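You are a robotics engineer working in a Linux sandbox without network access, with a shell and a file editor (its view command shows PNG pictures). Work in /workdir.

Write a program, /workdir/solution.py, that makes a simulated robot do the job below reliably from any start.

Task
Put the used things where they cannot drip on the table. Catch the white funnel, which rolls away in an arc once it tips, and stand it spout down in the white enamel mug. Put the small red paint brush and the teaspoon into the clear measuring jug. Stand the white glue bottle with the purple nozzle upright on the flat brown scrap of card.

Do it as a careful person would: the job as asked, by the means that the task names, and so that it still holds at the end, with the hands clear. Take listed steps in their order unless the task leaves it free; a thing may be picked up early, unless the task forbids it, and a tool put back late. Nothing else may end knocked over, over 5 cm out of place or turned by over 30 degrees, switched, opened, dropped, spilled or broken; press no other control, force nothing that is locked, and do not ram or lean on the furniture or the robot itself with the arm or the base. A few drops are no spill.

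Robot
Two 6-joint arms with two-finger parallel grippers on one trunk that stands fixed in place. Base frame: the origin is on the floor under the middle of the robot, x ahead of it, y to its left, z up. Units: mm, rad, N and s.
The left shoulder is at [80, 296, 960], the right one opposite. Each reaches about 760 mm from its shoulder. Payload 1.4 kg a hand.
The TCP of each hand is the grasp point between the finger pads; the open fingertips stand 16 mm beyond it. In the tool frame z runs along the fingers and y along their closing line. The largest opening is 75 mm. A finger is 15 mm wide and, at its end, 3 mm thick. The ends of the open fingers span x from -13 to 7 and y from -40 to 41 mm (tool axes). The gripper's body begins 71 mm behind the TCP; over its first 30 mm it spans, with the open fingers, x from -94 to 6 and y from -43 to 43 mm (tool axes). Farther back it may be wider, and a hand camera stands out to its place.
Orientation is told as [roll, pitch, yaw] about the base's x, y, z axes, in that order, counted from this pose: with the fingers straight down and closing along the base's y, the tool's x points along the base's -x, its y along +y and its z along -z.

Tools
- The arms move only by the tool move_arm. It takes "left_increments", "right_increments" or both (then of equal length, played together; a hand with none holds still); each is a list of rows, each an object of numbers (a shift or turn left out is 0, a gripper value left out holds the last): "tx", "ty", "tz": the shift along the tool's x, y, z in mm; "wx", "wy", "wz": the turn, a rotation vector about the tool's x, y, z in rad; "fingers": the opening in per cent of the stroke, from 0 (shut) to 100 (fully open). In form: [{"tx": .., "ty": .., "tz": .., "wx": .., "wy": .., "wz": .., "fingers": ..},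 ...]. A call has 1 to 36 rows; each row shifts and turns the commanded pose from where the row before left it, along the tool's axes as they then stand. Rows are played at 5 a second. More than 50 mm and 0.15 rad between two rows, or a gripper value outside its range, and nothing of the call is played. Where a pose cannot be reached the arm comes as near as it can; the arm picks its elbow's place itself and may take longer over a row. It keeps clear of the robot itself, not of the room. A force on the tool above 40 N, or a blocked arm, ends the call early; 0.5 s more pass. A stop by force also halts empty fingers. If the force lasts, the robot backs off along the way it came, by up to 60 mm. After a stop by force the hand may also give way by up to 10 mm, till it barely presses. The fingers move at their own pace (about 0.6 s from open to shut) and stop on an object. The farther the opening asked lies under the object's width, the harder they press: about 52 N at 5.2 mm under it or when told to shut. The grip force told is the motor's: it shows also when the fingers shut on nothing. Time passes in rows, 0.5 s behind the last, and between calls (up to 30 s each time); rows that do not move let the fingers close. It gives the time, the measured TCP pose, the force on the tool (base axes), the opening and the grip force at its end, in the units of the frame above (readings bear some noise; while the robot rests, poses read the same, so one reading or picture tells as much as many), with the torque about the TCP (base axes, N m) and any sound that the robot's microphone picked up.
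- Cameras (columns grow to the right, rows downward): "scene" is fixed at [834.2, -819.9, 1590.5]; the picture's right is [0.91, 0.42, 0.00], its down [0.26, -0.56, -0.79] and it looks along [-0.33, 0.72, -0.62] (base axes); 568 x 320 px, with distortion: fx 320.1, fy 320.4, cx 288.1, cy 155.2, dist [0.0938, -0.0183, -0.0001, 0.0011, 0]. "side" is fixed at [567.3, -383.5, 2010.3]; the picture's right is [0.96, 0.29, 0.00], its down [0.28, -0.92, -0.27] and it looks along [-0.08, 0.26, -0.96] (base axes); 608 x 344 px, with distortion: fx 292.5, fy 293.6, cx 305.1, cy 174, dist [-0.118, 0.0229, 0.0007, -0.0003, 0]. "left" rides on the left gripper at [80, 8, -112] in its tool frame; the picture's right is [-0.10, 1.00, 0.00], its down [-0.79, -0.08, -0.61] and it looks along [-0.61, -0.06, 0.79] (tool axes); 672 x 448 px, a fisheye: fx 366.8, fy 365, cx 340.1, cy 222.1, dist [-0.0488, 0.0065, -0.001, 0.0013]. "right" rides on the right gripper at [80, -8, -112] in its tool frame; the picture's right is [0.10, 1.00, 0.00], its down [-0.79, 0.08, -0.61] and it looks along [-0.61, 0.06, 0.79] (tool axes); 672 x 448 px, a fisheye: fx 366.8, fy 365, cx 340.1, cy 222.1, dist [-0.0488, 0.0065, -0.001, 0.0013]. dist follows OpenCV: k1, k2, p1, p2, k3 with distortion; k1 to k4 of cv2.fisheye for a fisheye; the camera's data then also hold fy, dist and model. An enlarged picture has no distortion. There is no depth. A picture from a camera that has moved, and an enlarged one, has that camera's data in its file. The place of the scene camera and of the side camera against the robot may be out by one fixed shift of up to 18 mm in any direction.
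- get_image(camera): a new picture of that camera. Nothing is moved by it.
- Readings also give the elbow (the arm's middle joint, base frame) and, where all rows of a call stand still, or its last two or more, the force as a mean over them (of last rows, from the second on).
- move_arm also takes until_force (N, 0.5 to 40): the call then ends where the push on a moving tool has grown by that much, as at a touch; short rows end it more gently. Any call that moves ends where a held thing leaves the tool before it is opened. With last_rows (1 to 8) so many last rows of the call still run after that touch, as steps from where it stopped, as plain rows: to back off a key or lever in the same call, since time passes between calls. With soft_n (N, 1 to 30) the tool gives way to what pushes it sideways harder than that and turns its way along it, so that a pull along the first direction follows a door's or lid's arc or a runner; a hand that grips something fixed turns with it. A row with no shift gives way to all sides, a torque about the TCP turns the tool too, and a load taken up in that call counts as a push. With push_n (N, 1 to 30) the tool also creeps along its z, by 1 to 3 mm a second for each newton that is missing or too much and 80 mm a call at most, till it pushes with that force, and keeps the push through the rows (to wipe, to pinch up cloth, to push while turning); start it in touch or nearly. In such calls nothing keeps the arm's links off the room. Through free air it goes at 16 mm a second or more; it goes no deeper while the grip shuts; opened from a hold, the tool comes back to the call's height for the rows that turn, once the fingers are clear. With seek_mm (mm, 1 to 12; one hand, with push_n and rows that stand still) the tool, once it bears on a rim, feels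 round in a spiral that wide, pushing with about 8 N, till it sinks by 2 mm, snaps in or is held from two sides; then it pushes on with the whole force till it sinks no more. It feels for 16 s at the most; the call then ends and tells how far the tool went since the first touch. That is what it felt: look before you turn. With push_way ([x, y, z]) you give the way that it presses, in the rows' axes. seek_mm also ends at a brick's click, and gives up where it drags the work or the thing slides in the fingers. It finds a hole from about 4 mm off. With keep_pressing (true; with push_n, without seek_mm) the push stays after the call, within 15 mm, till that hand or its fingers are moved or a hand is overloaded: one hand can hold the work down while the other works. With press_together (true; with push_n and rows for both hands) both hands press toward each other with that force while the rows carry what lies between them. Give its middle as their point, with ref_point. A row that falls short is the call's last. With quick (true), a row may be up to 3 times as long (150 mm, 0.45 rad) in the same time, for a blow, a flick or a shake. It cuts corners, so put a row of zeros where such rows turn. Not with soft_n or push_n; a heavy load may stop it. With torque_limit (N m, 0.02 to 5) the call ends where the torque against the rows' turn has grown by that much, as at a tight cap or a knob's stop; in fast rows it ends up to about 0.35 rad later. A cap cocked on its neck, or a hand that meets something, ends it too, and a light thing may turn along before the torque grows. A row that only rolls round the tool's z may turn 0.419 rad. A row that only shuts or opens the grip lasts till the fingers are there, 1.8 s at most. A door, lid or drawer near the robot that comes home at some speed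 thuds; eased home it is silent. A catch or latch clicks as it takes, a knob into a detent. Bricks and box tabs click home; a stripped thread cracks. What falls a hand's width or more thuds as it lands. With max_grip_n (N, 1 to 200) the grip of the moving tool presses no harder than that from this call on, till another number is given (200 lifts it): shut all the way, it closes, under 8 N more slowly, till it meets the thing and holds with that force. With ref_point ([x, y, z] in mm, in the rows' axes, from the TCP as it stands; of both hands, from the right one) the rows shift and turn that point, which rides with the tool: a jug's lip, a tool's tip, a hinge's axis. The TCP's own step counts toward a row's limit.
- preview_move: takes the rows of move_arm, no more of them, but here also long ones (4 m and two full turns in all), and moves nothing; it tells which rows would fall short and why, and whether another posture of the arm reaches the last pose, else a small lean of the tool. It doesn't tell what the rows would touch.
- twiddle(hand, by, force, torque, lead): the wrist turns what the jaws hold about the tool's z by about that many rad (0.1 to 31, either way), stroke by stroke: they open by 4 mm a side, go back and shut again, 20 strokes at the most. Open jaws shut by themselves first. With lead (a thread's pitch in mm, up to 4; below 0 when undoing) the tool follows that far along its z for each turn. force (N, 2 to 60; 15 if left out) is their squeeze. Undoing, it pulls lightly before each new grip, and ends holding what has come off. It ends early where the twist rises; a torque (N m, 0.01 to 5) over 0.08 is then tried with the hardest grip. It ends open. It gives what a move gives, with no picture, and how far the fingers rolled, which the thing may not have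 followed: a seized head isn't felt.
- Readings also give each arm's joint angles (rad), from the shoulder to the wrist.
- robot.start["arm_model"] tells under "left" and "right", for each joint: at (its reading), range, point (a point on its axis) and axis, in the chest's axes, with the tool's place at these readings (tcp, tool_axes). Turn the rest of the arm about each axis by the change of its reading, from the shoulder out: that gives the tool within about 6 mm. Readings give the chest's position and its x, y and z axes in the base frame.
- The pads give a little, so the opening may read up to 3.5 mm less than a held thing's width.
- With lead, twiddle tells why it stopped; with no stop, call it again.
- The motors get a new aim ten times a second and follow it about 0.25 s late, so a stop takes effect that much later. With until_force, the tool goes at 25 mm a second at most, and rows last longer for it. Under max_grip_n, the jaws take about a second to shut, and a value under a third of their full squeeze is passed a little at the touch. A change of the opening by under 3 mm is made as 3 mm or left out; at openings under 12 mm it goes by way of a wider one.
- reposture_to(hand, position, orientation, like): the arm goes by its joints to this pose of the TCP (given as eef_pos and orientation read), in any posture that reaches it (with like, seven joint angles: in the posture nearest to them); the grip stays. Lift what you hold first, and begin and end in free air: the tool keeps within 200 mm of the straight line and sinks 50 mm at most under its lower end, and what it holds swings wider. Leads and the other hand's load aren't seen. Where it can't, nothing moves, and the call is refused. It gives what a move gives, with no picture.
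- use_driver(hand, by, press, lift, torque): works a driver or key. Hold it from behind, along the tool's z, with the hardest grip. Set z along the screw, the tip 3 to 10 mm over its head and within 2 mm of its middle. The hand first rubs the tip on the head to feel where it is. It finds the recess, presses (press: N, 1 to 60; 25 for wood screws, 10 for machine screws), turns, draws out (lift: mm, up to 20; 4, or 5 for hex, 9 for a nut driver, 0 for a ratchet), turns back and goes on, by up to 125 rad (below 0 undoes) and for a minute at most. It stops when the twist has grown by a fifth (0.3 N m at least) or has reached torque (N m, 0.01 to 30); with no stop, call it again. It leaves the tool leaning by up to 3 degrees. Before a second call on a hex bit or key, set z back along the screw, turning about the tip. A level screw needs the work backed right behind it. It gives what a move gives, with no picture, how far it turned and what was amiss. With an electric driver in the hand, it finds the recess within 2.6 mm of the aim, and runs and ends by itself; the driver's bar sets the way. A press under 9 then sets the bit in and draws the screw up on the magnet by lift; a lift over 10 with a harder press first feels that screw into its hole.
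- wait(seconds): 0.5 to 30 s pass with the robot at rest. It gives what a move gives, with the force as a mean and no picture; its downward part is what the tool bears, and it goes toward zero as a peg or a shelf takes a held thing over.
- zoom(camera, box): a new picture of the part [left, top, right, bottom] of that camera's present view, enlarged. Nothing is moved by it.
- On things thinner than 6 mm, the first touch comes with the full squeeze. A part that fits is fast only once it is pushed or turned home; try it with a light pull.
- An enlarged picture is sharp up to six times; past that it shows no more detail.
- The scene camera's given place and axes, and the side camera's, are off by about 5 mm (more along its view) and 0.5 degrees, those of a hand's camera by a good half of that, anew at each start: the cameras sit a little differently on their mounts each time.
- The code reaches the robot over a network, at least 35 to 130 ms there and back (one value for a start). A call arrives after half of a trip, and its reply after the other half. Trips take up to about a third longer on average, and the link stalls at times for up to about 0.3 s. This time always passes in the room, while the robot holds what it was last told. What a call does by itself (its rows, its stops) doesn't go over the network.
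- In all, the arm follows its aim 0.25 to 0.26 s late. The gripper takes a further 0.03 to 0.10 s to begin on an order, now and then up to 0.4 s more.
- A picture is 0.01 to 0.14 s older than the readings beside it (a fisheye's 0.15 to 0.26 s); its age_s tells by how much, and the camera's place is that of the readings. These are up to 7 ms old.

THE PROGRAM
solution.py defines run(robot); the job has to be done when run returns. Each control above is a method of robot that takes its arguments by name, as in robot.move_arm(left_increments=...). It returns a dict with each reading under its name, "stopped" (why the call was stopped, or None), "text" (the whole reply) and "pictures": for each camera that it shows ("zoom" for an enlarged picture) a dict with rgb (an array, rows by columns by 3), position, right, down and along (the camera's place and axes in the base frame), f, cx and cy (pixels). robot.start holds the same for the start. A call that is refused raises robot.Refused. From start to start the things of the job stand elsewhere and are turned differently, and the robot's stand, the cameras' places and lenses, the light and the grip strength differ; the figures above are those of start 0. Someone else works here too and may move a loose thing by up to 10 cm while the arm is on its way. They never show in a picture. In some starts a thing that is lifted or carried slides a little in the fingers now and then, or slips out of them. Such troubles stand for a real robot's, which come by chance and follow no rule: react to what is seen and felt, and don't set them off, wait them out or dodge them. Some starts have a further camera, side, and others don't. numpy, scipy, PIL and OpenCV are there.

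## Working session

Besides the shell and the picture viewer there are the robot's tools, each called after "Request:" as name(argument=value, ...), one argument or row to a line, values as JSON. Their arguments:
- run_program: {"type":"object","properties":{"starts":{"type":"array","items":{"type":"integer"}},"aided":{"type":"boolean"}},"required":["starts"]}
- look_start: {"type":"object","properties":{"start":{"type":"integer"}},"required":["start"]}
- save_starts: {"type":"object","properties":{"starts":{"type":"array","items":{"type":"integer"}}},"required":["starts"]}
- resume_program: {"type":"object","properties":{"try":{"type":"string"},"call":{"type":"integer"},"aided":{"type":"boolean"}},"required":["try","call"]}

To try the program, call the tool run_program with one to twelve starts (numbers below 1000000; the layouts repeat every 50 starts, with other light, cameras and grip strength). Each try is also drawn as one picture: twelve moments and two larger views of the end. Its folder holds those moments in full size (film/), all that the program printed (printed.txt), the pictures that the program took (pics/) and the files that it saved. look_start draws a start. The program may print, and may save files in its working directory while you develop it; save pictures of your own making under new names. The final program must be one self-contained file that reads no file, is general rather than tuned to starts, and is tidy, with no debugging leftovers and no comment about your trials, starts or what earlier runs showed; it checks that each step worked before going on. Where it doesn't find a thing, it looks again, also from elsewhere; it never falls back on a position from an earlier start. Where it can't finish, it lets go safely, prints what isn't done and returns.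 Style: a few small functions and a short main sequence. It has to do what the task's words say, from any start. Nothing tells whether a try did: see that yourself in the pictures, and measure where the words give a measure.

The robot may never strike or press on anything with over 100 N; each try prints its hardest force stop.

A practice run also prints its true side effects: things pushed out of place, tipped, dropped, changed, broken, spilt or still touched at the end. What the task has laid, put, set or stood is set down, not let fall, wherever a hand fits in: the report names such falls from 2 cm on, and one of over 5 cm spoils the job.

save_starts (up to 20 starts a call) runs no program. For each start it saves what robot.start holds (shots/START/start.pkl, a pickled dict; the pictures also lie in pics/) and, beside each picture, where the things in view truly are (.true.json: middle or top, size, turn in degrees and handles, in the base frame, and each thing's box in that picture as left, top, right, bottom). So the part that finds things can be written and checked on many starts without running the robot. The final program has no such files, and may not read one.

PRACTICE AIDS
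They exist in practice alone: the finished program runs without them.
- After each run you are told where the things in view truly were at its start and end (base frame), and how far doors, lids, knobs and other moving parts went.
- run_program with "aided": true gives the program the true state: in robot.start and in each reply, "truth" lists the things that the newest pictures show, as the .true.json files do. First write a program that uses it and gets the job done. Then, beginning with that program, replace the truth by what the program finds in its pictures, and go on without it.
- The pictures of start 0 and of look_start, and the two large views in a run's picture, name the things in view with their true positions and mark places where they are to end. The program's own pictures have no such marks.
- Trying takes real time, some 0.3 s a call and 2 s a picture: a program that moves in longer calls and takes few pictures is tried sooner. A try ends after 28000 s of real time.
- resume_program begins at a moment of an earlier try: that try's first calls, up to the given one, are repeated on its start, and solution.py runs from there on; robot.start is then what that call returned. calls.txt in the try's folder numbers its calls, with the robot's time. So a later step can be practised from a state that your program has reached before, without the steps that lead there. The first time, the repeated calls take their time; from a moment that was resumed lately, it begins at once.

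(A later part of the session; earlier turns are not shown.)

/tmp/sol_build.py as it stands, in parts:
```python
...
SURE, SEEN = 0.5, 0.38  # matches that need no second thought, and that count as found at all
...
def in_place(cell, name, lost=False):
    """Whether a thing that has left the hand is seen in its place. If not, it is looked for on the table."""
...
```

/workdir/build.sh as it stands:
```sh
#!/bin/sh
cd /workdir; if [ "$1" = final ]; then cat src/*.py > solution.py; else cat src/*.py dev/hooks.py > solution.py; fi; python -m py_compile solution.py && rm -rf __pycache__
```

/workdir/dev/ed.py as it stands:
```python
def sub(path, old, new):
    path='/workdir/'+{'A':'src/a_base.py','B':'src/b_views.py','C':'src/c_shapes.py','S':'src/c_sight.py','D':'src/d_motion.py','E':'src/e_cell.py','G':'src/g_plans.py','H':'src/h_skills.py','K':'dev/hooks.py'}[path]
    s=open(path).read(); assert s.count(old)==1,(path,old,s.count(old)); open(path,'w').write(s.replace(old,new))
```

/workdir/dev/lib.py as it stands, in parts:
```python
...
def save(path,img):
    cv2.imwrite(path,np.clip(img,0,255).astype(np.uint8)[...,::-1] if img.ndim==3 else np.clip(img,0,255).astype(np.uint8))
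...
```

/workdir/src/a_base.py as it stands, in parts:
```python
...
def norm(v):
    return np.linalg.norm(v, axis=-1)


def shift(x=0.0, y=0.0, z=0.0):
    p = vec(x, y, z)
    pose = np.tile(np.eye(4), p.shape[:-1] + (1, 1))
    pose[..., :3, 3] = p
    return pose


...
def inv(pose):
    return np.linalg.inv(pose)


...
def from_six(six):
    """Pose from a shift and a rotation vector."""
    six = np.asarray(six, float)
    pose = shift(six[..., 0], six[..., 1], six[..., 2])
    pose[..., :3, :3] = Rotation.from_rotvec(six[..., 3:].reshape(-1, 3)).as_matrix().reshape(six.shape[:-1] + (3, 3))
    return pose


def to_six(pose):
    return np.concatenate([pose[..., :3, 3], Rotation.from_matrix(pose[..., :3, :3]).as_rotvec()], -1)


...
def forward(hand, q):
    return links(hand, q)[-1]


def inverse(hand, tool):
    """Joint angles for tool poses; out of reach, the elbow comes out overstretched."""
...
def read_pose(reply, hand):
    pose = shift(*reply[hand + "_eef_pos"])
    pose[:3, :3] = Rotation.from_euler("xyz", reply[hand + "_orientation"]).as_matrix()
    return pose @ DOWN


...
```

View /workdir/runs/034_start6116/film.png

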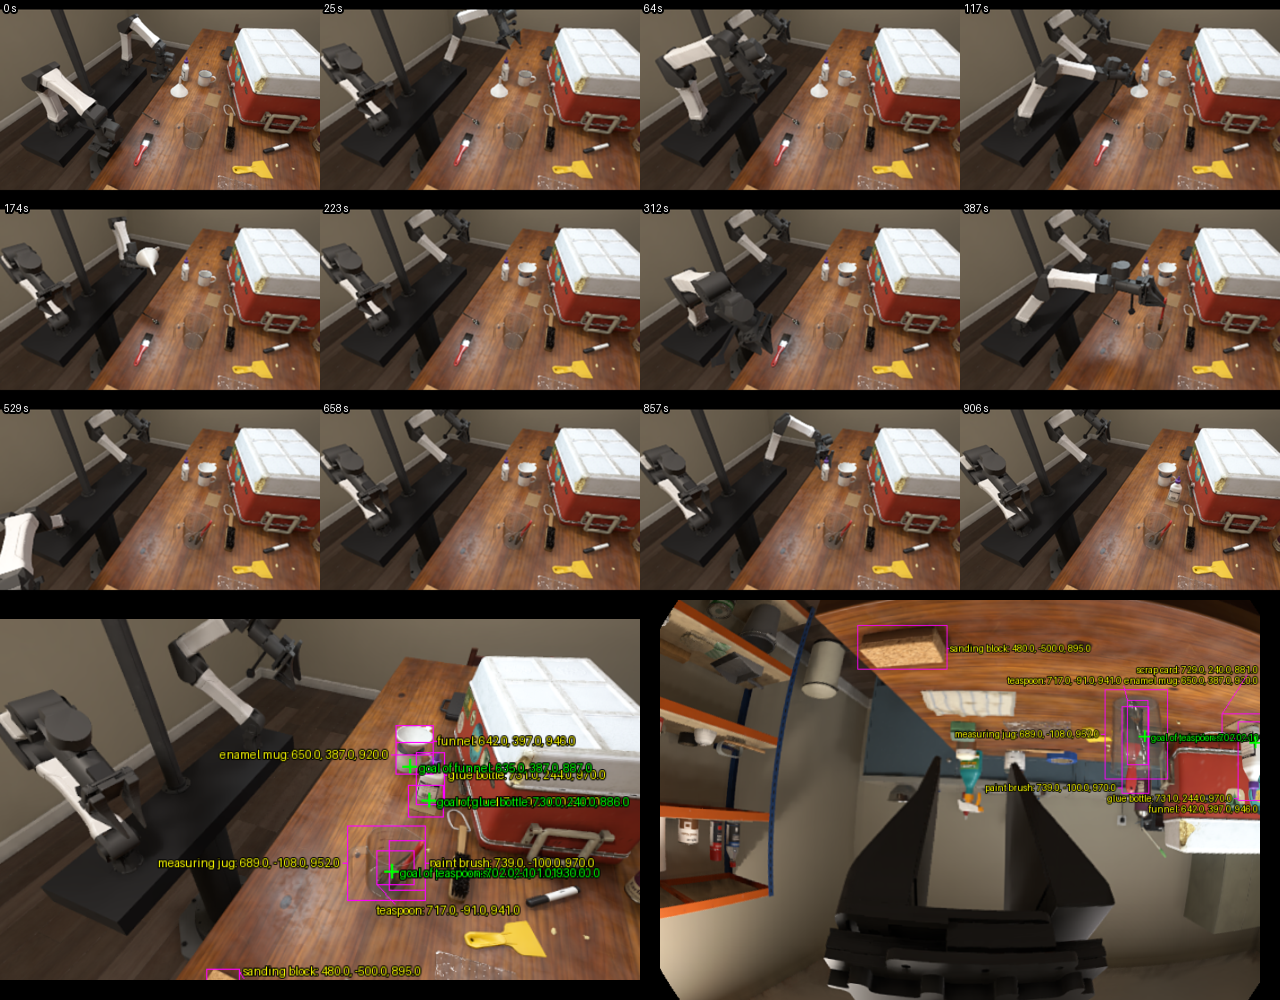

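```bash
cd /workdir/runs/034_start6116/pics; python - <<'E'
from PIL import Image
a=[Image.open(f) for f in ('460_right.png','426_right.png')]
w=Image.new('RGB',(1344,448)); [w.paste(x,(672*i,0)) for i,x in enumerate(a)]; w.save('/tmp/a.png')
E
ls | grep png | sort -n | awk -F_ '$1>=418 && $1<=460' | tr '\n' ' '; cd /workdir; cat src/c_sight.py
```

```text
420_right.png 421_zoom.png 422_zoom.png 424_left.png 426_right.png 427_zoom.png 428_zoom.png 429_zoom.png 430_zoom.png 431_zoom.png 432_zoom.png 433_zoom.png 434_zoom.png 435_zoom.png 436_zoom.png 437_zoom.png 438_zoom.png 440_left.png 442_right.png 443_zoom.png 444_zoom.png 445_zoom.png 446_zoom.png 447_zoom.png 448_zoom.png 449_zoom.png 450_zoom.png 451_zoom.png 452_zoom.png 453_zoom.png 454_zoom.png 458_left.png 460_right.png 

# ---------------------------------------------------------------- fitting and finding things

Fit = namedtuple("Fit", "match pose")
SURE, SEEN = 0.5, 0.38  # matches that need no second thought, and that count as found at all
STEP = 0.75
ACROSS = np.arange(-28, 29) * STEP  # where the colours are sampled across an outline
LOGS = np.log(np.arange(256, dtype=np.float32) + 14)


def outline(name, pose, view, rows):
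    """The marks that the view shows on the thing's outline, in the base frame."""
    rows = moved(pose, rows)
    rays = rows[:, :3] - view.pose[:3, 3]
    rays /= norm(rays)[:, None]
    facing = (rays * rows[:, 3:6]).sum(1)
    rows[:, 3:6] -= facing[:, None] * rays
    rows = rows[np.argsort(abs(facing))[:np.count_nonzero(abs(facing) < 0.15)]]
    pixels, depth = view.project(rows[:, :3])
    rows = rows[sample(view.clear, *pixels.T[:, None])[0] * (depth > 30) > np.maximum(depth, 0)] if len(rows) else rows
    if not len(rows):
        return rows
    pixels, depth = view.project(rows[:, :3] + 4.5 * rows[:, 3:6])
    size = np.median(depth) / view.lens[0, 0]
    apart = cKDTree(view.project(apply(pose, SHAPES[name]))[0]).query(pixels)[0] * size
    outer = np.nonzero((apart > 3.3) | (rows[:, 9] > 0))[0]
    return rows[outer[np.unique(np.c_[pixels * size / 4, rows[:, 9]].round()[outer], axis=0, return_index=True)[1]]]


def responses(name, pose, views, rows=None):
    """Marks on the outlines, their weights, and how much like an outline the pictures look across each."""
    found = [(np.zeros((0, 10)), np.zeros(0), np.zeros((0, len(ACROSS))))]
    for view in views:
        if not view.shows(apply(pose, SHAPES[name][::25])):
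            continue
        own = outline(name, pose, view, MARKS[name] if rows is None else rows)
        if len(own):
            pixels, depth = view.project(own[:, None, :3] + ACROSS[:, None] * own[:, None, 3:6])
            u, v = np.moveaxis(pixels, -1, 0)
            tone = np.einsum("nsc,nc->ns", LOGS[sample(view.rgb, u, v)], own[:, 6:9])
            sharp = view.lens[0, 0] / np.median(depth)
            sigma = max(0.8, 1 / sharp) / STEP
            answer = np.where(own[:, 9:] > 0, -2 * sigma ** 2 * gaussian_filter1d(tone, sigma, order=2),
                              -2.5 * sigma * gaussian_filter1d(tone, sigma, order=1))
            seen = minimum_filter1d(sample(view.clear, u, v) > depth, 7)
            found.append((own, seen[:, len(ACROSS) // 2] * np.clip(sharp, 0.4, 2), answer / (1 + abs(answer)) * seen))
    return [np.concatenate(column) for column in zip(*found)]


def fit(name, pose, views, axes, doubt, rows=None):
    """Move a pose along and about given axes, as far as doubt allows, till its outlines fit the views."""
    total, doubt = np.zeros(6), np.array(doubt, float)
    for width in (4, 2, 0.7):
        now = axes @ from_six(total)
        own, weight, answer = responses(name, now @ inv(axes) @ pose, views, rows)
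        if weight.sum() < 5:
            return Fit(0.0, pose)
        own, table = moved(inv(now), own), gaussian_filter1d(np.maximum(answer, -0.1), width / STEP) * np.sqrt(1 + width)
        lever, table = np.hstack([own[:, 3:6], np.cross(own[:, :3], own[:, 3:6])]) / STEP, table.astype(np.float32)

        def merit(x):
            u = x @ lever.T + len(ACROSS) // 2
            found = sample(table, u, np.broadcast_to(np.arange(len(own)), u.shape)) @ weight / (weight.sum() + 20)
            return found - 0.006 * (((x + total) / (doubt + 1e-9)) ** 2).sum(1)

        sigma = doubt * min(1, 3 * width / doubt[:3].max())
        starts = RNG.normal(size=(150, 6)) * sigma * np.linspace(0, 1.3, 150)[:, None]
        total += evolve(merit, starts, sigma / 3, 7, 60, 8, 0.72)[0]
    pose = axes @ from_six(total) @ inv(axes) @ pose
    return Fit(match(name, pose, views, rows), pose)


def match(name, pose, views, rows=None):
    """How well the pictures show a thing's outline at a pose, from 0 to 1."""
    _, weight, answer = responses(name, pose, views, rows)
    return answer[:, abs(ACROSS) < 1.6].max(1) @ weight / (weight.sum() + 10)


def middle(name, pose):
    return apply(pose, SHAPES[name]).mean(0)


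def best(fits):
    return max(fits, key=lambda found: found[0])


def upright(pose):
    return abs(pose[2, 2]) > 0.97


def landed(name, pose):
    """A thing's pose once it has come straight down onto the table."""
    return shift(z=TABLE - apply(pose, SHAPES[name])[:, 2].min()) @ pose


def displacement(name, pose, views, sags=(0,)):
    """By which shift the views show a thing, or its first part, away from a pose. The slim spoon is easily mistaken."""
    for sag in sags:
        found = best(fit(name, shift(z=-sag) @ pose, views, shift(), (7, 7, 4, 0, 0, 0), rows)
                     for rows in (MARKS[name], PARTS[name][0]))
        if found.match > (SURE if name == "spoon" else SEEN):
            return found._replace(pose=found.pose @ inv(pose))
    return Fit(0.0, shift())


def fit_resting(name, pose, views):
    for doubt in (9, 3):
        spin = 0 if upright(pose) and name != "bottle" else doubt / 45
        found = fit(name, pose, views, shift(*middle(name, pose)), (doubt, doubt, 0, 0, 0, spin))
        pose = found.pose
    return found


def best_spin(name, pose, views):
    """An upright thing turned so that its last part, the one that isn't round, fits best."""
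    poses = pose @ turn("z", np.arange(36) * np.pi / 18)
    scores = [match(name, spun, views, PARTS[name][-1]) for spun in poses]
    return poses[gaussian_filter1d(scores, 0.7, mode="wrap").argmax()]


def settle(name, pose, views):
    """A thing on the table fitted from a rough place; if it stands, its turn is found too."""
    for _ in range(2 * upright(pose)):
        pose = fit_resting(name, best_spin(name, pose, views), views).pose
    return fit_resting(name, pose, views)


def relief(views, colour, z):
    """The views' common picture of the level plane at height z: what stands out there in a colour."""
    total, weights = np.zeros(PLAN_SIZE[::-1], np.float32), 1
    for view in views:
        weight = view.weight(z)
        if weight.any():
            tone = cv2.LUT(view.plan(view.rgb, z), LOGS) @ colour.astype(np.float32)
            detail = band(np.maximum(tone, np.median(tone[weight > 0]) - 1), weight, 1, 12)
            total, weights = total + weight * detail / (1.5 + abs(detail)), weights + weight
    return total / weights


def stencil(rows):
    """A filter that answers to these marks of a level section, centred on the origin."""
    image = np.zeros((141, 141), np.float32)
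    for offset, edge, line in ((-2.5, 1, -1), (0, 0, 2), (2.5, -1, -1)):
        place = np.round((rows[:, :2] + offset * (1 + rows[:, 9:]) * rows[:, 3:5]) / CELL).astype(int) + 70
        np.add.at(image, tuple(place.T), np.where(rows[:, 9] > 0, line, edge))
    return blur(image, 1)


def seeds(name, rest, height, views, free, count=3):
    """Likely poses of a thing that rests in one way on the free cells; each quarter of its section has to show."""
    rows = moved(rest, MARKS[name])
    rows = thinned(rows[(abs(rows[:, 2] - height) < 6) & (abs(rows[:, 5]) < 0.35)] * [1, 1, 0, *[1] * 7], 3)
    quarter = 2 * (rows[:, 0] > np.median(rows[:, 0])) + (rows[:, 1] > 0)
    colours, tint = np.unique(rows[:, 6:9], axis=0, return_inverse=True)
    images = [relief(views, colour, TABLE + height) for colour in colours]

    def answer(yaw, part):
        return sum(cv2.filter2D(images[k], -1, stencil(moved(turn("z", yaw), rows[part & (tint == k)])))
                   for k in np.unique(tint[part])) / part.sum()

    peaks, yaws = np.full(free.shape, -1.0), np.zeros(free.shape)
    for yaw in np.arange(1 if upright(rest) else 48) * np.pi / 24:
        score = np.min([answer(yaw, quarter == k) for k in range(4)], 0)
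        better = free & (score > peaks)
        peaks[better], yaws[better] = score[better], yaw
    for _ in range(count):
        row, column = np.unravel_index(peaks.argmax(), peaks.shape)
        cv2.circle(peaks, (int(column), int(row)), 20, -1, -1)
        yield on_table(*cells_to_points(row, column, 0)[:2], yaws[row, column]) @ rest


def search(name, views, free):
    """Fits of a thing at its likeliest places on the free cells of the table."""
    return [settle(name, pose, views) for rest, height in RESTS[name] for pose in seeds(name, rest, height, views, free)]


def built_up(views):
    """Cells taken by large things that stand along the back of the table."""
    covered = (sum(view.weight() * (0.55 - wood(view)) for view in views) > 0).astype(np.uint8)
    covered = cv2.morphologyEx(cv2.morphologyEx(covered, cv2.MORPH_CLOSE, disc(9)), cv2.MORPH_OPEN, disc(25))
    labels = cv2.connectedComponents(covered)[1]
    behind = np.isin(labels, labels[-30:][covered[-30:] > 0]).astype(np.uint8)
    return cv2.erode(cv2.dilate(behind, disc(75)), disc(55)) > 0
```

View /tmp/a.png

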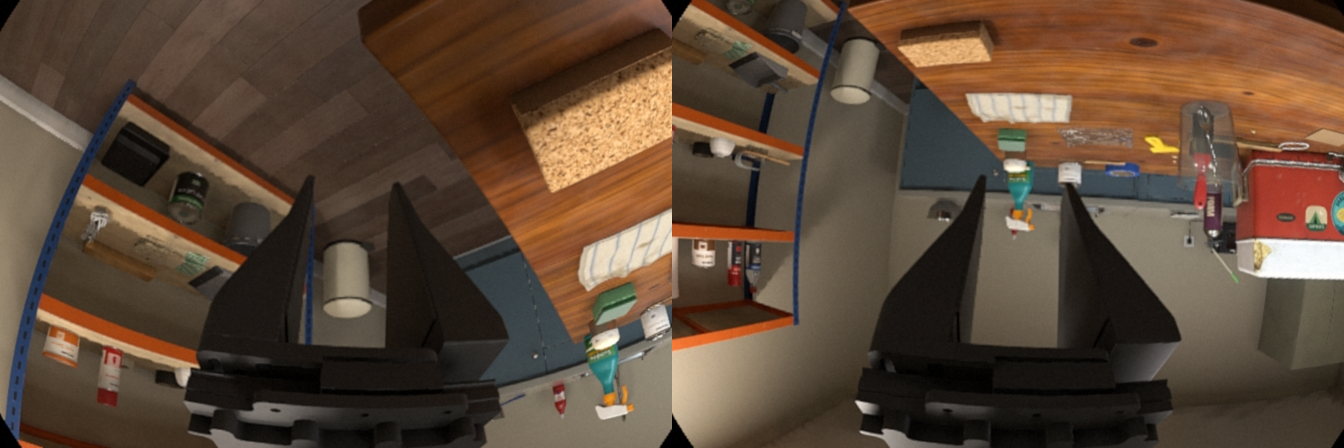

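```bash
cd /workdir; grep -l "not to be seen" runs/0[23]*/printed.txt | while read f; do echo $f $(grep -c "not to be seen" $f) $(grep "not to be seen" $f | sort -u | tr '\n' ';'); done; grep -h "IN_PLACE" runs/02[4-9]*/log.txt runs/03*/log.txt | awk '{print $4,$5}' | sort | uniq -c;  grep -h "IN_PLACE spoon" runs/02[4-9]*/log.txt runs/03*/log.txt | awk '{print $7}' | sort | tr '\n' ' '
```

```text
runs/021_start9/printed.txt 9 funnel: the funnel or the mug is not to be seen;
runs/022_start119/printed.txt 8 spoon: the spoon or the jug is not to be seen;
runs/033_start257/printed.txt 12 g funnel - the funnel or the mug is not to be seen;
runs/034_start6116/printed.txt 13 deliver spoon - the spoon is not to be seen;
     41 bottle True
      1 brush False
     42 brush True
     41 funnel True
     42 spoon True
0.33 0.33 0.33 0.34 0.34 0.35 0.35 0.36 0.36 0.36 0.36 0.36 0.36 0.37 0.37 0.37 0.38 0.38 0.39 0.39 0.39 0.39 0.40 0.40 0.40 0.40 0.41 0.41 0.41 0.42 0.42 0.42 0.43 0.43 0.44 0.44 0.44 0.44 0.45 0.46 0.49 0.55 
```

```bash
cd /workdir/dev; export OMP_NUM_THREADS=1; python - <<'E'
from ed import sub
sub('H','''    if not seen and not found.match:
        raise''','''    if not seen and not found.match:
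        del cell.things[name]
        raise''')
sub('H','''    """Whether a thing that has left the hand is seen in its place. If not, it is looked for on the table."""''',
'''    """Whether a thing that has left the hand is seen in its place. One that may be lost is looked for from all sides."""''')
sub('H','''        if stray.match > max(found.match, SEEN if lost else SURE):
            cell.things[name] = stray.pose
''','''        if stray.match > SURE and not lost:
            return in_place(cell, name, lost=True)
        if stray.match > max(found.match, SEEN) and lost:
            cell.things[name] = stray.pose
''')
E
timeout 500 python t_route.py 0 6 2>&1 | tail -12; cd ..; ./build.sh; cat dev/test.json
```

```text
0 fu: rspo>air 32 1 1 rim 30 1 1 1 1 | br: rhan>jug 18 1 2 1 | sp: rhan>jug 18 1 2 1 | bo: lbod>card 16 1 2 2
2 fu: rspo>air 32 1 1 rim 30 1 1 1 1 | br: rhan>jug 27 1 2 1 | sp: rhan>tab 22 1 1 1 rhan>jug 17 1 2 1 | bo: lbod>card 30 1 2 1
4 fu: rspo>air 32 1 1 rim 30 1 1 1 2 | br: rhan>jug 27 1 2 1 | sp: rhan>tab 27 1 1 1 rhan>jug 20 1 2 1 | bo: lbod>card 16 1 2 1
{}
```

Request:
run_program(
  starts=[6117,6116,328,311,339,304],
  aided=true,
)

```text
start 6117: the program ran to its end; ended at 642 s after 613 calls; force stops 0; side effects: none; picture: runs/038_start6117/film.png
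truly, at the start (base frame, mm): funnel middle [555.0, -49.0, 942.0], turned 91.0 degrees; enamel mug middle [600.0, 209.0, 920.0], turned 1.0 degrees; paint brush middle [445.0, -242.0, 887.0], turned 147.0 degrees; measuring jug middle [709.0, -276.0, 952.0], turned -93.0 degrees; teaspoon middle [414.0, -58.0, 887.0], turned 76.0 degrees; glue bottle middle [430.0, 332.0, 967.0], turned -62.0 degrees; scrap card middle [729.0, 90.0, 881.0], turned -90.0 degrees; sanding block middle [480.0, -650.0, 895.0], turned -90.0 degrees
truly, at the end (base frame, mm): funnel middle [579.0, 218.0, 946.0], turned 119.0 degrees; enamel mug middle [600.0, 209.0, 920.0], turned 1.0 degrees; paint brush middle [733.0, -260.0, 966.0], turned -180.0 degrees; measuring jug middle [709.0, -276.0, 952.0], turned -93.0 degrees; teaspoon middle [711.0, -254.0, 947.0], turned -179.0 degrees; glue bottle middle [726.0, 87.0, 970.0], turned -89.0 degrees; scrap card middle [729.0, 90.0, 881.0], turned -90.0 degrees
truly, parts that move: cooler latch turns from 0 (shut) to 90 (open) degrees: -0 at the start, -0 to -0 on the way, -0 at the end; tool case clasp turns from 0 (shut) to 75 (open) degrees: 0 at the start, 0 to 0 on the way, 0 at the end; plain end carrying handle turns from 0 (shut) to 168 (open) degrees: -0 at the start, -0 to -0 on the way, -0 at the end; tool case lid turns from 0 (shut) to 105 (open) degrees: -0 at the start, -0 to -0 on the way, -0 at the end; drain end carrying handle turns from 0 (shut) to 168 (open) degrees: -0 at the start, -0 to -0 on the way, -0 at the end; cooler lid turns from 0 (shut) to 100 (open) degrees: -0 at the start, -0 to -0 on the way, -0 at the end
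g brush - the brush has moved
g bottle - the left arm stopped: stopped in row 3 (left hand): the arm was blocked; the commanded pose is now the measured one
g bottle - the left arm stopped: stopped in row 3 (left hand): the arm was blocked; the commanded pose is now the measured one
g bottle - the left arm stopped: stopped in row 3 (left hand): the arm was blocked; the commanded pose is now the measured one
g bottle - the left arm stopped: stopped in row 3 (left hand): the arm was blocked; the commanded pose is now the measured one
g bottle - the left arm stopped: stopped in row 3 (left hand): the arm was blocked; the commanded pose is now the measured one
g bottle - the left arm stopped: stopped in row 5 (left hand): the arm was blocked; the commanded pose is now the measured one

start 6116: the program ran to its end; ended at 526 s after 445 calls; force stops 0; side effects: none; picture: runs/038_start6116/film.png
truly, at the start (base frame, mm): funnel middle [510.0, 236.0, 942.0], turned 107.0 degrees; enamel mug middle [650.0, 387.0, 920.0], turned 0.0 degrees; paint brush middle [497.0, -240.0, 887.0], turned 95.0 degrees; measuring jug middle [689.0, -108.0, 952.0], turned -150.0 degrees; teaspoon middle [444.0, -56.0, 887.0], turned -20.0 degrees; glue bottle middle [497.0, 384.0, 967.0], turned 129.0 degrees; scrap card middle [729.0, 240.0, 881.0], turned -90.0 degrees; sanding block middle [480.0, -500.0, 895.0], turned -90.0 degrees
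truly, at the end (base frame, mm): funnel middle [629.0, 380.0, 946.0], turned -120.0 degrees; enamel mug middle [650.0, 387.0, 920.0], turned 0.0 degrees; paint brush middle [739.0, -102.0, 970.0], turned 177.0 degrees; measuring jug middle [689.0, -108.0, 952.0], turned -150.0 degrees; teaspoon middle [703.0, -92.0, 934.0], turned -153.0 degrees; glue bottle middle [730.0, 243.0, 970.0], turned 180.0 degrees; scrap card middle [729.0, 240.0, 881.0], turned -90.0 degrees; sanding block middle [480.0, -500.0, 895.0], turned -90.0 degrees
truly, parts that move: cooler latch turns from 0 (shut) to 90 (open) degrees: -0 at the start, -0 to -0 on the way, -0 at the end; cooler lid turns from 0 (shut) to 100 (open) degrees: -0 at the start, -0 to -0 on the way, -0 at the end; drain end carrying handle turns from 0 (shut) to 168 (open) degrees: -0 at the start, -0 to -0 on the way, -0 at the end

start 328: the program ran to its end; ended at 874 s after 760 calls; force stops 0; side effects: none; picture: runs/038_start328/film.png
truly, at the start (base frame, mm): funnel middle [580.0, -10.0, 942.0], turned 90.0 degrees; enamel mug middle [601.0, 147.0, 920.0], turned -63.0 degrees; paint brush middle [401.0, -505.0, 887.0], turned -90.0 degrees; measuring jug middle [652.0, -448.0, 952.0], turned -33.0 degrees; teaspoon middle [503.0, -139.0, 887.0], turned -154.0 degrees; glue bottle middle [430.0, 256.0, 967.0], turned -100.0 degrees; scrap card middle [729.0, 40.0, 881.0], turned -90.0 degrees; sanding block middle [480.0, -700.0, 895.0], turned -90.0 degrees
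truly, at the end (base frame, mm): funnel middle [602.0, 152.0, 946.0], turned -58.0 degrees; enamel mug middle [601.0, 147.0, 920.0], turned -63.0 degrees; paint brush middle [674.0, -441.0, 969.0], turned -179.0 degrees; measuring jug middle [652.0, -448.0, 952.0], turned -33.0 degrees; teaspoon middle [639.0, -426.0, 937.0], turned -161.0 degrees; glue bottle middle [493.0, 173.0, 967.0], turned -45.0 degrees; scrap card middle [729.0, 40.0, 881.0], turned -90.0 degrees
truly, parts that move: cooler latch turns from 0 (shut) to 90 (open) degrees: -0 at the start, -0 to -0 on the way, -0 at the end; tool case clasp turns from 0 (shut) to 75 (open) degrees: 0 at the start, 0 to 0 on the way, 0 at the end; tool case lid turns from 0 (shut) to 105 (open) degrees: -0 at the start, -0 to -0 on the way, -0 at the end; plain end carrying handle turns from 0 (shut) to 168 (open) degrees: -0 at the start, -0 to -0 on the way, -0 at the end; cooler lid turns from 0 (shut) to 100 (open) degrees: -0 at the start, -0 to -0 on the way, -0 at the end; drain end carrying handle turns from 0 (shut) to 168 (open) degrees: -0 at the start, -0 to -0 on the way, -0 at the end
g brush - the right arm stopped: stopped in row 7 (right hand): the held thing left the tool; the commanded pose is now the measured one
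g spoon - the fingers missed the spoon
g spoon - the right arm stopped: stopped in row 3 (right hand): the held thing left the tool; the commanded pose is now the measured one
g bottle - the left arm stopped: stopped in row 6 (left hand): the arm was blocked; the commanded pose is now the measured one
g bottle - the left arm stopped: stopped in row 1 (left hand): the arm was blocked; the commanded pose is now the measured one
g bottle - the left arm stopped: stopped in row 1 (left hand): the arm was blocked; the commanded pose is now the measured one
g bottle - the left arm stopped: stopped in row 1 (left hand): the arm was blocked; the commanded pose is now the measured one
g bottle - the left arm stopped: stopped in row 3 (left hand): the arm was blocked; the commanded pose is now the measured one
g bottle - the left arm stopped: stopped in row 1 (left hand): the arm was blocked; the commanded pose is now the measured one
g bottle - the left arm stopped: stopped in row 1 (left hand): the arm was blocked; the commanded pose is now the measured one
g bottle - the left arm stopped: stopped in row 3 (left hand): the arm was blocked; the commanded pose is now the measured one
g bottle - the left arm stopped: stopped in row 3 (left hand): the arm was blocked; the commanded pose is now the measured one
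g bottle - the left arm stopped: stopped in row 3 (left hand): the arm was blocked; the commanded pose is now the measured one
g bottle - the left arm stopped: stopped in row 3 (left hand): the arm was blocked; the commanded pose is now the measured one
g bottle - the left arm stopped: stopped in row 1 (left hand): the arm was blocked; the commanded pose is now the measured one
g bottle - the left arm stopped: stopped in row 1 (left hand): the arm was blocked; the commanded pose is now the measured one
g bottle - the left arm stopped: stopped in row 3 (left hand): the arm was blocked; the commanded pose is now the measured one
Not done: the bottle is not in its place.

start 311: the program ran to its end; ended at 644 s after 534 calls; force stops 0; side effects: none; picture: runs/038_start311/film.png
truly, at the start (base frame, mm): funnel middle [587.0, 40.0, 942.0], turned 94.0 degrees; enamel mug middle [587.0, 210.0, 920.0], turned 65.0 degrees; paint brush middle [432.0, -305.0, 887.0], turned 100.0 degrees; measuring jug middle [599.0, -303.0, 952.0], turned -147.0 degrees; teaspoon middle [551.0, -71.0, 887.0], turned -8.0 degrees; glue bottle middle [477.0, 230.0, 967.0], turned -62.0 degrees; scrap card middle [729.0, 90.0, 881.0], turned -90.0 degrees; sanding block middle [480.0, -650.0, 895.0], turned -90.0 degrees
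truly, at the end (base frame, mm): funnel middle [576.0, 186.0, 946.0], turned -131.0 degrees; enamel mug middle [587.0, 210.0, 920.0], turned 65.0 degrees; paint brush middle [647.0, -298.0, 970.0], turned 178.0 degrees; measuring jug middle [599.0, -303.0, 952.0], turned -147.0 degrees; teaspoon middle [634.0, -275.0, 946.0], turned -157.0 degrees; glue bottle middle [726.0, 89.0, 970.0], turned -94.0 degrees; scrap card middle [729.0, 90.0, 881.0], turned -90.0 degrees; sanding block middle [480.0, -650.0, 895.0], turned -90.0 degrees
truly, parts that move: cooler latch turns from 0 (shut) to 90 (open) degrees: -0 at the start, -0 to -0 on the way, -0 at the end; tool case clasp turns from 0 (shut) to 75 (open) degrees: 0 at the start, 0 to 0 on the way, 0 at the end; plain end carrying handle turns from 0 (shut) to 168 (open) degrees: -0 at the start, -0 to -0 on the way, -0 at the end; tool case lid turns from 0 (shut) to 105 (open) degrees: -0 at the start, -0 to -0 on the way, -0 at the end; cooler lid turns from 0 (shut) to 100 (open) degrees: -0 at the start, -0 to -0 on the way, -0 at the end; drain end carrying handle turns from 0 (shut) to 168 (open) degrees: -0 at the start, -0 to -0 on the way, -0 at the end
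g brush - the brush has moved
g spoon - the fingers missed the spoon
g spoon - the right arm stopped: stopped in row 2 (right hand): the held thing left the tool; the commanded pose is now the measured one

start 339: the program ran to its end; ended at 800 s after 658 calls; force stops 0; side effects: none; picture: runs/038_start339/film.png
truly, at the start (base frame, mm): funnel middle [629.0, -148.0, 942.0], turned 112.0 degrees; enamel mug middle [510.0, 192.0, 920.0], turned -5.0 degrees; paint brush middle [434.0, -452.0, 887.0], turned -52.0 degrees; measuring jug middle [650.0, -354.0, 952.0], turned 3.0 degrees; teaspoon middle [497.0, -145.0, 887.0], turned 84.0 degrees; glue bottle middle [494.0, 282.0, 967.0], turned 11.0 degrees; scrap card middle [729.0, 40.0, 881.0], turned -90.0 degrees; sanding block middle [480.0, -700.0, 895.0], turned -90.0 degrees
truly, at the end (base frame, mm): funnel middle [485.0, 190.0, 946.0], turned -152.0 degrees; enamel mug middle [510.0, 192.0, 920.0], turned -5.0 degrees; paint brush middle [670.0, -355.0, 970.0], turned -180.0 degrees; measuring jug middle [650.0, -354.0, 952.0], turned 3.0 degrees; teaspoon middle [651.0, -367.0, 946.0], turned 134.0 degrees; glue bottle middle [728.0, 41.0, 970.0], turned 28.0 degrees; scrap card middle [729.0, 40.0, 881.0], turned -90.0 degrees
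truly, parts that move: cooler latch turns from 0 (shut) to 90 (open) degrees: -0 at the start, -0 to -0 on the way, -0 at the end; tool case clasp turns from 0 (shut) to 75 (open) degrees: 0 at the start, 0 to 0 on the way, 0 at the end; tool case lid turns from 0 (shut) to 105 (open) degrees: -0 at the start, -0 to -0 on the way, -0 at the end; plain end carrying handle turns from 0 (shut) to 168 (open) degrees: -0 at the start, -0 to -0 on the way, -0 at the end; drain end carrying handle turns from 0 (shut) to 168 (open) degrees: -0 at the start, -0 to -0 on the way, -0 at the end; cooler lid turns from 0 (shut) to 100 (open) degrees: -0 at the start, -0 to -0 on the way, -0 at the end
g brush - the brush has moved
g bottle - the left arm stopped: stopped in row 7 (left hand): the held thing left the tool; the commanded pose is now the measured one

start 304: the program ran to its end; ended at 503 s after 477 calls; force stops 0; side effects: none; picture: runs/038_start304/film.png
truly, at the start (base frame, mm): funnel middle [591.0, -31.0, 942.0], turned 19.0 degrees; enamel mug middle [629.0, 325.0, 920.0], turned 43.0 degrees; paint brush middle [480.0, -440.0, 887.0], turned -78.0 degrees; measuring jug middle [640.0, -401.0, 952.0], turned 45.0 degrees; teaspoon middle [429.0, -305.0, 887.0], turned -2.0 degrees; glue bottle middle [472.0, 314.0, 967.0], turned 179.0 degrees; scrap card middle [729.0, 40.0, 881.0], turned -90.0 degrees; sanding block middle [480.0, -700.0, 895.0], turned -90.0 degrees
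truly, at the end (base frame, mm): funnel middle [608.0, 311.0, 946.0], turned -143.0 degrees; enamel mug middle [629.0, 325.0, 920.0], turned 43.0 degrees; paint brush middle [663.0, -411.0, 969.0], turned -178.0 degrees; measuring jug middle [640.0, -401.0, 952.0], turned 45.0 degrees; teaspoon middle [633.0, -426.0, 940.0], turned 168.0 degrees; glue bottle middle [718.0, 52.0, 970.0], turned 157.0 degrees; scrap card middle [729.0, 40.0, 881.0], turned -90.0 degrees
truly, parts that move: cooler latch turns from 0 (shut) to 90 (open) degrees: -0 at the start, -0 to -0 on the way, -0 at the end; tool case clasp turns from 0 (shut) to 75 (open) degrees: 0 at the start, 0 to 0 on the way, 0 at the end; tool case lid turns from 0 (shut) to 105 (open) degrees: -0 at the start, -0 to -0 on the way, -0 at the end; plain end carrying handle turns from 0 (shut) to 168 (open) degrees: -0 at the start, -0 to -0 on the way, -0 at the end; cooler lid turns from 0 (shut) to 100 (open) degrees: -0 at the start, -0 to -0 on the way, -0 at the end; drain end carrying handle turns from 0 (shut) to 168 (open) degrees: -0 at the start, -0 to -0 on the way, -0 at the end
```

```bash
cd /workdir; n=$(grep -n "DELIVER bottle" runs/038_start328/log.txt | head -1 | cut -d: -f1); sed -n "$n,+85p" runs/038_start328/log.txt | cut -c1-200
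```

```text
 688  720 DELIVER bottle
 699  729   look 41 deliver update 16 l [-1.0 -2.4 -1.4] r [-2.9 -0.3 2.2]
 699  729    locate bottle 0.62  moved 2.7 err [-6.7 11.9 0.5] true tilt 0 yaw -100.0 low 0
 699  729    locate card 0.65  moved 0.0 err [-1.6 12.6 1.0] true tilt 0 yaw -90.0 low 0
 699  729 PICK_UP bottle
 699  729 CHOOSE bottle
 699  732  plan bottle left by_cap card 11.60 tool z [0.9 -0.4 -0.0] [1.0 -0.2 -0.0] down [727 52.8 883] [0.0 -0.0 1.0]
 699  736  plan bottle right by_cap card -12.43 tool z [0.2 1.0 0.0] [0.9 0.5 0.0] down [715 34.6 883] [0.0 -0.0 1.0]
 699  736 TAKE ('left', 'by_cap', 'card')
 709  738     fingers l 70 70.40
 709  738     route 1
 714  743   look 42 take sight 4 l -- r [-3.4 -0.0 2.6]
 714  743    locate bottle 0.64  moved 2.6 err [-7.2 9.4 0.5] true tilt 0 yaw -100.0 low 0
 714  743    displ left 0.50 0.43 [-12.1 3.2 12.4]
 717  744     reach l [-1.0 0.1 -1.9] gap 2.2 bias [1.1 -0.3 0.4 0.1 -0.6 0.2]
 719  747   look 43 take sight 4 l -- r [-3.6 0.1 3.0]
 719  747    locate bottle 0.65  moved 0.0 err [-7.2 9.4 0.5] true tilt 0 yaw -100.0 low 0
 719  747    displ left 0.48 0.51 [-0.9 -0.2 -0.0]
 723  748     reach l [-1.6 0.1 -3.4] gap 3.7 bias [0.8 0.0 1.1 -1.0 -0.5 0.1]
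 725  749     reach l [1.1 -0.8 0.4] gap 1.4 bias [0.6 0.3 0.7 -0.7 -0.4 0.1]
 726  749     fingers l 0 28.00
 729  751     reach l [1.2 0.4 3.8] gap 4.0 bias [0.7 -1.4 -0.8 -3.5 -0.4 0.2]
 729  751 CARRY bottle
 732  755   look 44 deliver carry 4 l -- r [-3.8 0.1 2.3]
 732  755    displ right side scene 0.59 0.39 [-2.8 -0.9 0.7]
 732  755    hold bottle w 28.00 m 0.55 0.55 change [1.0 0.6 0.1] [0.0 0.2 -0.1] err [-7.9 8.9 0.5] true tilt 2 yaw -100.0 low 44 est tilt 1
 732  755 CHOOSE bottle
 732  757  plan bottle left by_cap card 27.27 tool z [0.9 -0.4 -0.1] [1.0 -0.2 -0.0] down [727 52.6 883] [0.0 -0.0 1.0]
 732  757     route 2
 745  765     reach l [-0.8 -1.3 -1.6] gap 2.2 bias [0.4 -0.9 0.0 -3.9 0.0 -0.5]
 748  769   look 45 carry check_way 5 l -- r [-3.1 -0.3 2.4]
 748  769    displ right side scene 0.41 0.00 [13.3 -1.0 -1.8]
 748  769    hold bottle w 28.00 m 0.42 0.40 0.41 0.41 0.41 0.17 0.16 0.15 change [0.9 -0.2 -0.3] [0.1 -0.6 -0.1] err [-2.3 11.0 15.5] true tilt 2 yaw -86.0 low 46 est tilt 3
 748  769    locate card 0.67  moved 0.6 err [-1.9 13.1 1.0] true tilt 0 yaw -90.0 low 0
 748  769 SET_DOWN ('left', 'by_cap', 'card')
 752  771 !! TROUBLE in send : the left arm stopped: stopped in row 4 (left hand): the arm was blocked; the commanded pose is now the measured one
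 754  772 !! TROUBLE in send : the left arm stopped: stopped in row 6 (left hand): the arm was blocked; the commanded pose is now the measured one
 754  772 DELIVER bottle
 756  773 !! TROUBLE in send : the left arm stopped: stopped in row 1 (left hand): the arm was blocked; the commanded pose is now the measured one
 756  773 DELIVER bottle
 757  773 !! TROUBLE in send : the left arm stopped: stopped in row 1 (left hand): the arm was blocked; the commanded pose is now the measured one
 757  773 DELIVER bottle
 758  774 !! TROUBLE in send : the left arm stopped: stopped in row 1 (left hand): the arm was blocked; the commanded pose is now the measured one
 758  774 DELIVER bottle
 759  774     fingers l 0 28.00
 759  774 CARRY bottle
 761  778   look 46 deliver carry 4 l -- r [-3.1 -0.1 2.5]
 761  778    displ right side scene 0.48 0.14 [-2.9 -0.6 -9.9]
 761  778    hold bottle w 28.00 m 0.48 0.46 0.47 0.49 0.46 0.46 0.34 0.16 change [1.3 -1.0 1.1] [-0.2 0.3 0.6] err [-3.6 10.3 1.0] true tilt 7 yaw -86.0 low 1 est tilt 7
 761  778 CHOOSE bottle
 761  781  plan bottle left by_cap card 26.57 tool z [1.0 -0.2 -0.2] [1.0 -0.2 -0.0] down [727 51.0 883] [-0.0 -0.0 1.0]
 761  781     route 1
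 769  784 !! TROUBLE in send : the left arm stopped: stopped in row 3 (left hand): the arm was blocked; the commanded pose is now the measured one
 769  784 DELIVER bottle
 770  785 !! TROUBLE in send : the left arm stopped: stopped in row 1 (left hand): the arm was blocked; the commanded pose is now the measured one
 770  785 DELIVER bottle
 771  785 !! TROUBLE in send : the left arm stopped: stopped in row 1 (left hand): the arm was blocked; the commanded pose is now the measured one
 771  785 DELIVER bottle
 772  786     fingers l 0 28.00
 772  786 CARRY bottle
 774  790   look 47 deliver carry 4 l -- r [-3.5 -0.1 2.2]
 774  790    displ right side scene 0.48 0.00 [9.1 -1.5 -10.7]
 774  790    hold bottle w 28.00 m 0.45 0.47 0.46 0.47 0.47 0.46 0.34 0.23 change [-0.1 0.1 1.2] [0.1 0.6 0.0] err [-2.8 10.0 2.4] true tilt 8 yaw -87.0 low 0 est tilt 8
 774  790 CHOOSE bottle
 774  792  plan bottle left by_cap card 28.03 tool z [1.0 -0.2 -0.2] [1.0 -0.2 -0.0] down [727 53.0 883] [-0.0 -0.0 1.0]
 774  792     route 1
 779  794 !! TROUBLE in send : the left arm stopped: stopped in row 3 (left hand): the arm was blocked; the commanded pose is now the measured one
 779  794 DELIVER bottle
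 780  795     fingers l 0 28.00
 780  795 CARRY bottle
 782  799   look 48 deliver carry 4 l -- r [-3.4 -0.2 2.6]
 782  799    displ right side scene 0.48 0.00 [9.9 -1.5 -11.4]
 782  799    hold bottle w 28.00 m 0.46 0.45 0.45 0.45 0.43 0.46 0.27 0.17 change [0.0 -0.8 -0.0] [-0.2 -0.1 0.5] err [-2.6 10.0 1.7] true tilt 6 yaw -86.0 low 1 est tilt 5
 782  799 CHOOSE bottle
 782  801  plan bottle left by_cap card 27.88 tool z [1.0 -0.2 -0.1] [1.0 -0.2 -0.0] down [727 53.0 883] [-0.0 -0.0 1.0]
 782  801     route 1
 788  804     reach l [-0.3 -0.6 1.7] gap 1.8 bias [-0.1 -2.2 -0.6 -2.5 0.1 -0.0]
 790  808   look 49 carry check_way 5 l -- r [-3.8 -0.1 2.6]
 790  808    displ right side scene 0.48 0.34 [10.8 -1.1 -14.1]
 790  809    hold bottle w 28.00 m 0.45 0.45 0.45 0.45 0.44 0.44 0.17 0.18 change [0.6 0.3 0.4] [-0.1 0.2 -0.2] err [-2.5 10.6 3.7] true tilt 1 yaw -85.0 low 42 est tilt 2
 790  809    locate card 0.66  moved 0.0 err [-1.9 13.1 1.0] true tilt 0 yaw -90.0 low 0
 790  809 SET_DOWN ('left', 'by_cap', 'card')
 793  810 !! TROUBLE in send : the left arm stopped: stopped in row 3 (left hand): the arm was blocked; the commanded pose is now the measured one
 795  811 DELIVER bottle
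 796  811     fingers l 0 28.00
 796  811 CARRY bottle
```

```bash
cd /workdir; n=$(grep -n "DELIVER bottle" runs/038_start6117/log.txt | head -1 | cut -d: -f1); sed -n "$((n+20)),+105p" runs/038_start6117/log.txt | grep -v -e CHOOSE -e "displ" -e "locate" -e CARRY | cut -c1-190
```

```text
 541  643     fingers l 0 28.00
 544  645     reach l [0.6 -1.1 1.5] gap 2.0 bias [-0.6 -0.3 -1.3 -4.2 0.8 0.1]
 546  649   look 42 deliver carry 4 l -- r [-4.0 -1.0 3.4]
 546  649    hold bottle w 28.00 m 0.49 0.50 0.50 0.49 0.52 0.49 0.19 0.16 change [1.5 1.1 0.1] [-0.0 -0.0 -0.3] err [-8.0 14.9 -0.0] true tilt 1 yaw -62.0 low 46 est tilt 1
 546  653  plan bottle left by_cap card 31.86 tool z [0.9 0.4 -0.0] [1.0 -0.0 -0.0] down [728 109 883] [-0.0 -0.0 1.0]
 546  653     route 2
 557  659     reach l [1.1 2.1 -0.4] gap 2.4 bias [0.1 0.1 -2.5 -2.4 -0.6 -0.2]
 559  663   look 43 carry check_way 5 l -- r [-3.9 -1.2 3.6]
 559  663    hold bottle w 28.00 m 0.51 0.51 change [-0.0 -0.0 -0.0] [0.0 -0.0 -0.0] err [-0.5 20.0 0.1] true tilt 1 yaw -88.0 low 56 est tilt 2
 559  663 SET_DOWN ('left', 'by_cap', 'card')
 563  665 !! TROUBLE in send : the left arm stopped: stopped in row 3 (left hand): the arm was blocked; the commanded pose is now the measured one
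 565  666 DELIVER bottle
 566  666     fingers l 0 28.00
 568  670   look 44 deliver carry 4 l -- r [-4.0 -1.5 3.6]
 568  670    hold bottle w 28.00 m 0.42 0.43 0.43 0.42 0.41 0.42 0.28 0.14 change [-0.2 0.6 -0.5] [-0.2 -0.5 0.1] err [2.5 19.6 -7.6] true tilt 4 yaw -89.0 low 73 est tilt 5
 568  672  plan bottle left by_cap card 31.84 tool z [1.0 -0.0 0.1] [1.0 -0.0 -0.0] down [728 109 883] [-0.0 -0.0 1.0]
 568  672     route 1
 573  675 !! TROUBLE in send : the left arm stopped: stopped in row 3 (left hand): the arm was blocked; the commanded pose is now the measured one
 573  675 DELIVER bottle
 574  675     fingers l 0 28.00
 576  679   look 45 deliver carry 4 l -- r [-3.4 -1.2 3.2]
 576  679    hold bottle w 28.00 m 0.51 0.52 change [0.9 -0.2 0.6] [-0.2 -0.3 0.0] err [0.9 20.0 -1.5] true tilt 4 yaw -88.0 low 28 est tilt 2
 576  682  plan bottle left by_cap card 31.84 tool z [1.0 -0.0 -0.1] [1.0 -0.0 -0.0] down [728 109 883] [-0.0 -0.0 1.0]
 576  682     route 1
 582  685 !! TROUBLE in send : the left arm stopped: stopped in row 3 (left hand): the arm was blocked; the commanded pose is now the measured one
 582  685 DELIVER bottle
 582  685     fingers l 0 28.00
 585  689   look 46 deliver carry 4 l -- r [-4.0 -1.5 3.4]
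 585  689    hold bottle w 28.00 m 0.51 0.51 change [-0.1 -0.1 -0.3] [-0.3 -0.3 0.0] err [0.8 19.9 -0.5] true tilt 5 yaw -88.0 low 18 est tilt 3
 585  691  plan bottle left by_cap card 31.75 tool z [1.0 -0.0 -0.1] [1.0 -0.0 -0.0] down [728 109 883] [-0.0 -0.0 1.0]
 585  691     route 1
 589  693 !! TROUBLE in send : the left arm stopped: stopped in row 3 (left hand): the arm was blocked; the commanded pose is now the measured one
 589  693 DELIVER bottle
 590  694     fingers l 0 28.00
 592  697   look 47 deliver carry 4 l -- r [-3.9 -1.2 3.7]
 592  697    hold bottle w 28.00 m 0.48 0.50 0.49 0.50 0.51 0.49 0.42 0.22 change [-0.1 -0.2 0.1] [-0.2 -0.4 0.1] err [0.3 19.0 -0.3] true tilt 7 yaw -89.0 low 2 est tilt 5
 592  699  plan bottle left by_cap card 31.84 tool z [1.0 -0.0 -0.1] [1.0 -0.1 -0.0] down [728 109 883] [-0.0 -0.0 1.0]
 592  699     route 1
 596  701 !! TROUBLE in send : the left arm stopped: stopped in row 3 (left hand): the arm was blocked; the commanded pose is now the measured one
 596  701 DELIVER bottle
 597  701     fingers l 0 28.00
 599  705   look 48 deliver carry 4 l -- r [-3.8 -1.5 3.3]
 599  705    hold bottle w 28.00 m 0.45 0.45 0.44 0.46 0.44 0.45 0.36 0.19 change [0.1 0.3 -0.1] [-0.2 -0.1 -0.0] err [0.7 19.4 -0.1] true tilt 7 yaw -92.0 low 9 est tilt 5
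 599  707  plan bottle left by_cap card 31.79 tool z [1.0 -0.1 -0.1] [1.0 -0.1 -0.0] down [728 109 883] [-0.0 -0.0 1.0]
 599  707     route 1
 605  710 !! TROUBLE in send : the left arm stopped: stopped in row 5 (left hand): the arm was blocked; the commanded pose is now the measured one
 605  710 DELIVER bottle
 606  710     fingers l 0 28.00
 608  714   look 49 deliver carry 4 l -- r [-3.3 -1.3 3.8]
 608  714    hold bottle w 28.00 m 0.51 0.49 change [-0.1 0.2 -0.1] [-0.1 0.0 -0.0] err [-0.7 19.3 1.0] true tilt 4 yaw -91.0 low 35 est tilt 1
 608  716  plan bottle left by_cap card 31.66 tool z [1.0 -0.1 -0.1] [1.0 -0.0 -0.0] down [728 109 883] [-0.0 -0.0 1.0]
 608  716     route 1
 612  718     reach l [-0.5 0.2 -0.9] gap 1.0 bias [-0.2 0.2 -1.1 -0.2 0.4 -0.3]
 615  723   look 50 carry check_way 5 l -- r [-3.4 -1.8 3.3]
 615  723    hold bottle w 28.00 m 0.51 0.51 change [0.0 -0.0 0.3] [-0.0 0.2 0.0] err [-0.2 20.7 -0.3] true tilt 0 yaw -89.0 low 56 est tilt 2
 615  723 SET_DOWN ('left', 'by_cap', 'card')
 618  724     reach l [0.9 -0.5 -1.2] gap 1.6 bias [-0.3 -1.5 -0.4 -0.4 0.3 -0.5]
 621  726     reach l [-0.2 0.8 -2.2] gap 2.3 bias [-0.1 -0.0 -0.6 -0.5 0.1 -0.5]
 623  730   look 51 set_down check_way 5 l -- r [-4.4 -1.6 3.7]
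 623  731    hold bottle w 28.00 m 0.50 0.50 0.51 0.51 0.50 0.50 0.28 0.25 change [-0.0 -0.1 0.1] [-0.1 0.4 0.1] err [0.2 19.6 -2.1] true tilt 1 yaw -89.0 low 25 est tilt 1
 628  733 LET_GO
 629  734     fingers l 70 70.00
 632  735     route 2
 641  741   look 52 deliver in_place 4 l [0.3 -1.5 -1.6] r [-3.9 -1.8 3.7]
 641  741 IN_PLACE bottle True best 0.53 err [0.9 18.3 -2.5] true tilt 0 yaw -89.0 low 3 est tilt 0
 641  741 END rss MB 421
```

```bash
cd /workdir; awk '$2>=738 && $2<=756' runs/038_start328/calls.txt | tr '\n' ';'; cat src/a_base.py > solution.py; cat >> solution.py <<'E'

def run(robot):
    H='left'; p0=read_pose(robot.start,H)
    cmd=[forward(H,inverse(H,p0)+np.radians([0.4,-0.9,0,-3.9,0,-0.5]))]
    def go(d,n,tag,**kw):
        goal=shift(*d)@cmd[0]; s=np.linspace(0,1,n+1)
        poses=cmd[0]@from_six(np.outer(s,to_six(inv(cmd[0])@goal)))
        rows=[dict(zip(("tx","ty","tz","wx","wy","wz"),x.tolist())) for x in to_six(inv(poses[:-1])@poses[1:])]
        r=robot.move_arm(left_increments=rows,**kw)
        p=read_pose(r,H); q=inverse(H,p); qc=inverse(H,goal)
        print(tag,d,n,'z %.0f'%p[2,3],'lead %.1f'%norm((goal-p)[:3,3]),'rot %.3f'%norm(to_six(inv(p)@goal)[3:]),'bias',np.round(np.degrees(qc-q)[1:4],1),'Fz',r['left_force'][2],(r['stopped'] or '')[:60])
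        cmd[0]=p if r['stopped'] else goal
        return r['stopped']
    go((0,0,0),5,'still')
    for k in range(12):
        if go((0,0,2),3,'creep'): break
    print(robot.wait(seconds=2)['left_eef_pos'])
    go((0,0,0),5,'still')
    go((0,0,50),3,'fast')
    go((0,0,0),5,'still')
    go((0,0,-15),3,'down')
    go((0,0,0),5,'still')
    go((0,0,20),2,'fast')
    go((0,0,20),4,'mid')
    go((0,0,-40),8,'down')
E
```

```text
625 739.2 s move_arm;626 744.2 s move_arm;627 745.4 s move_arm;628 746.5 s wait;629 746.6 s get_image;630 747.8 s wait;631 747.9 s get_image;632 748.2 s zoom;633 748.3 s zoom;634 748.4 s zoom;635 750.0 s move_arm;636 752.0 s move_arm;637 754.3 s move_arm;638 755.6 s move_arm;
```

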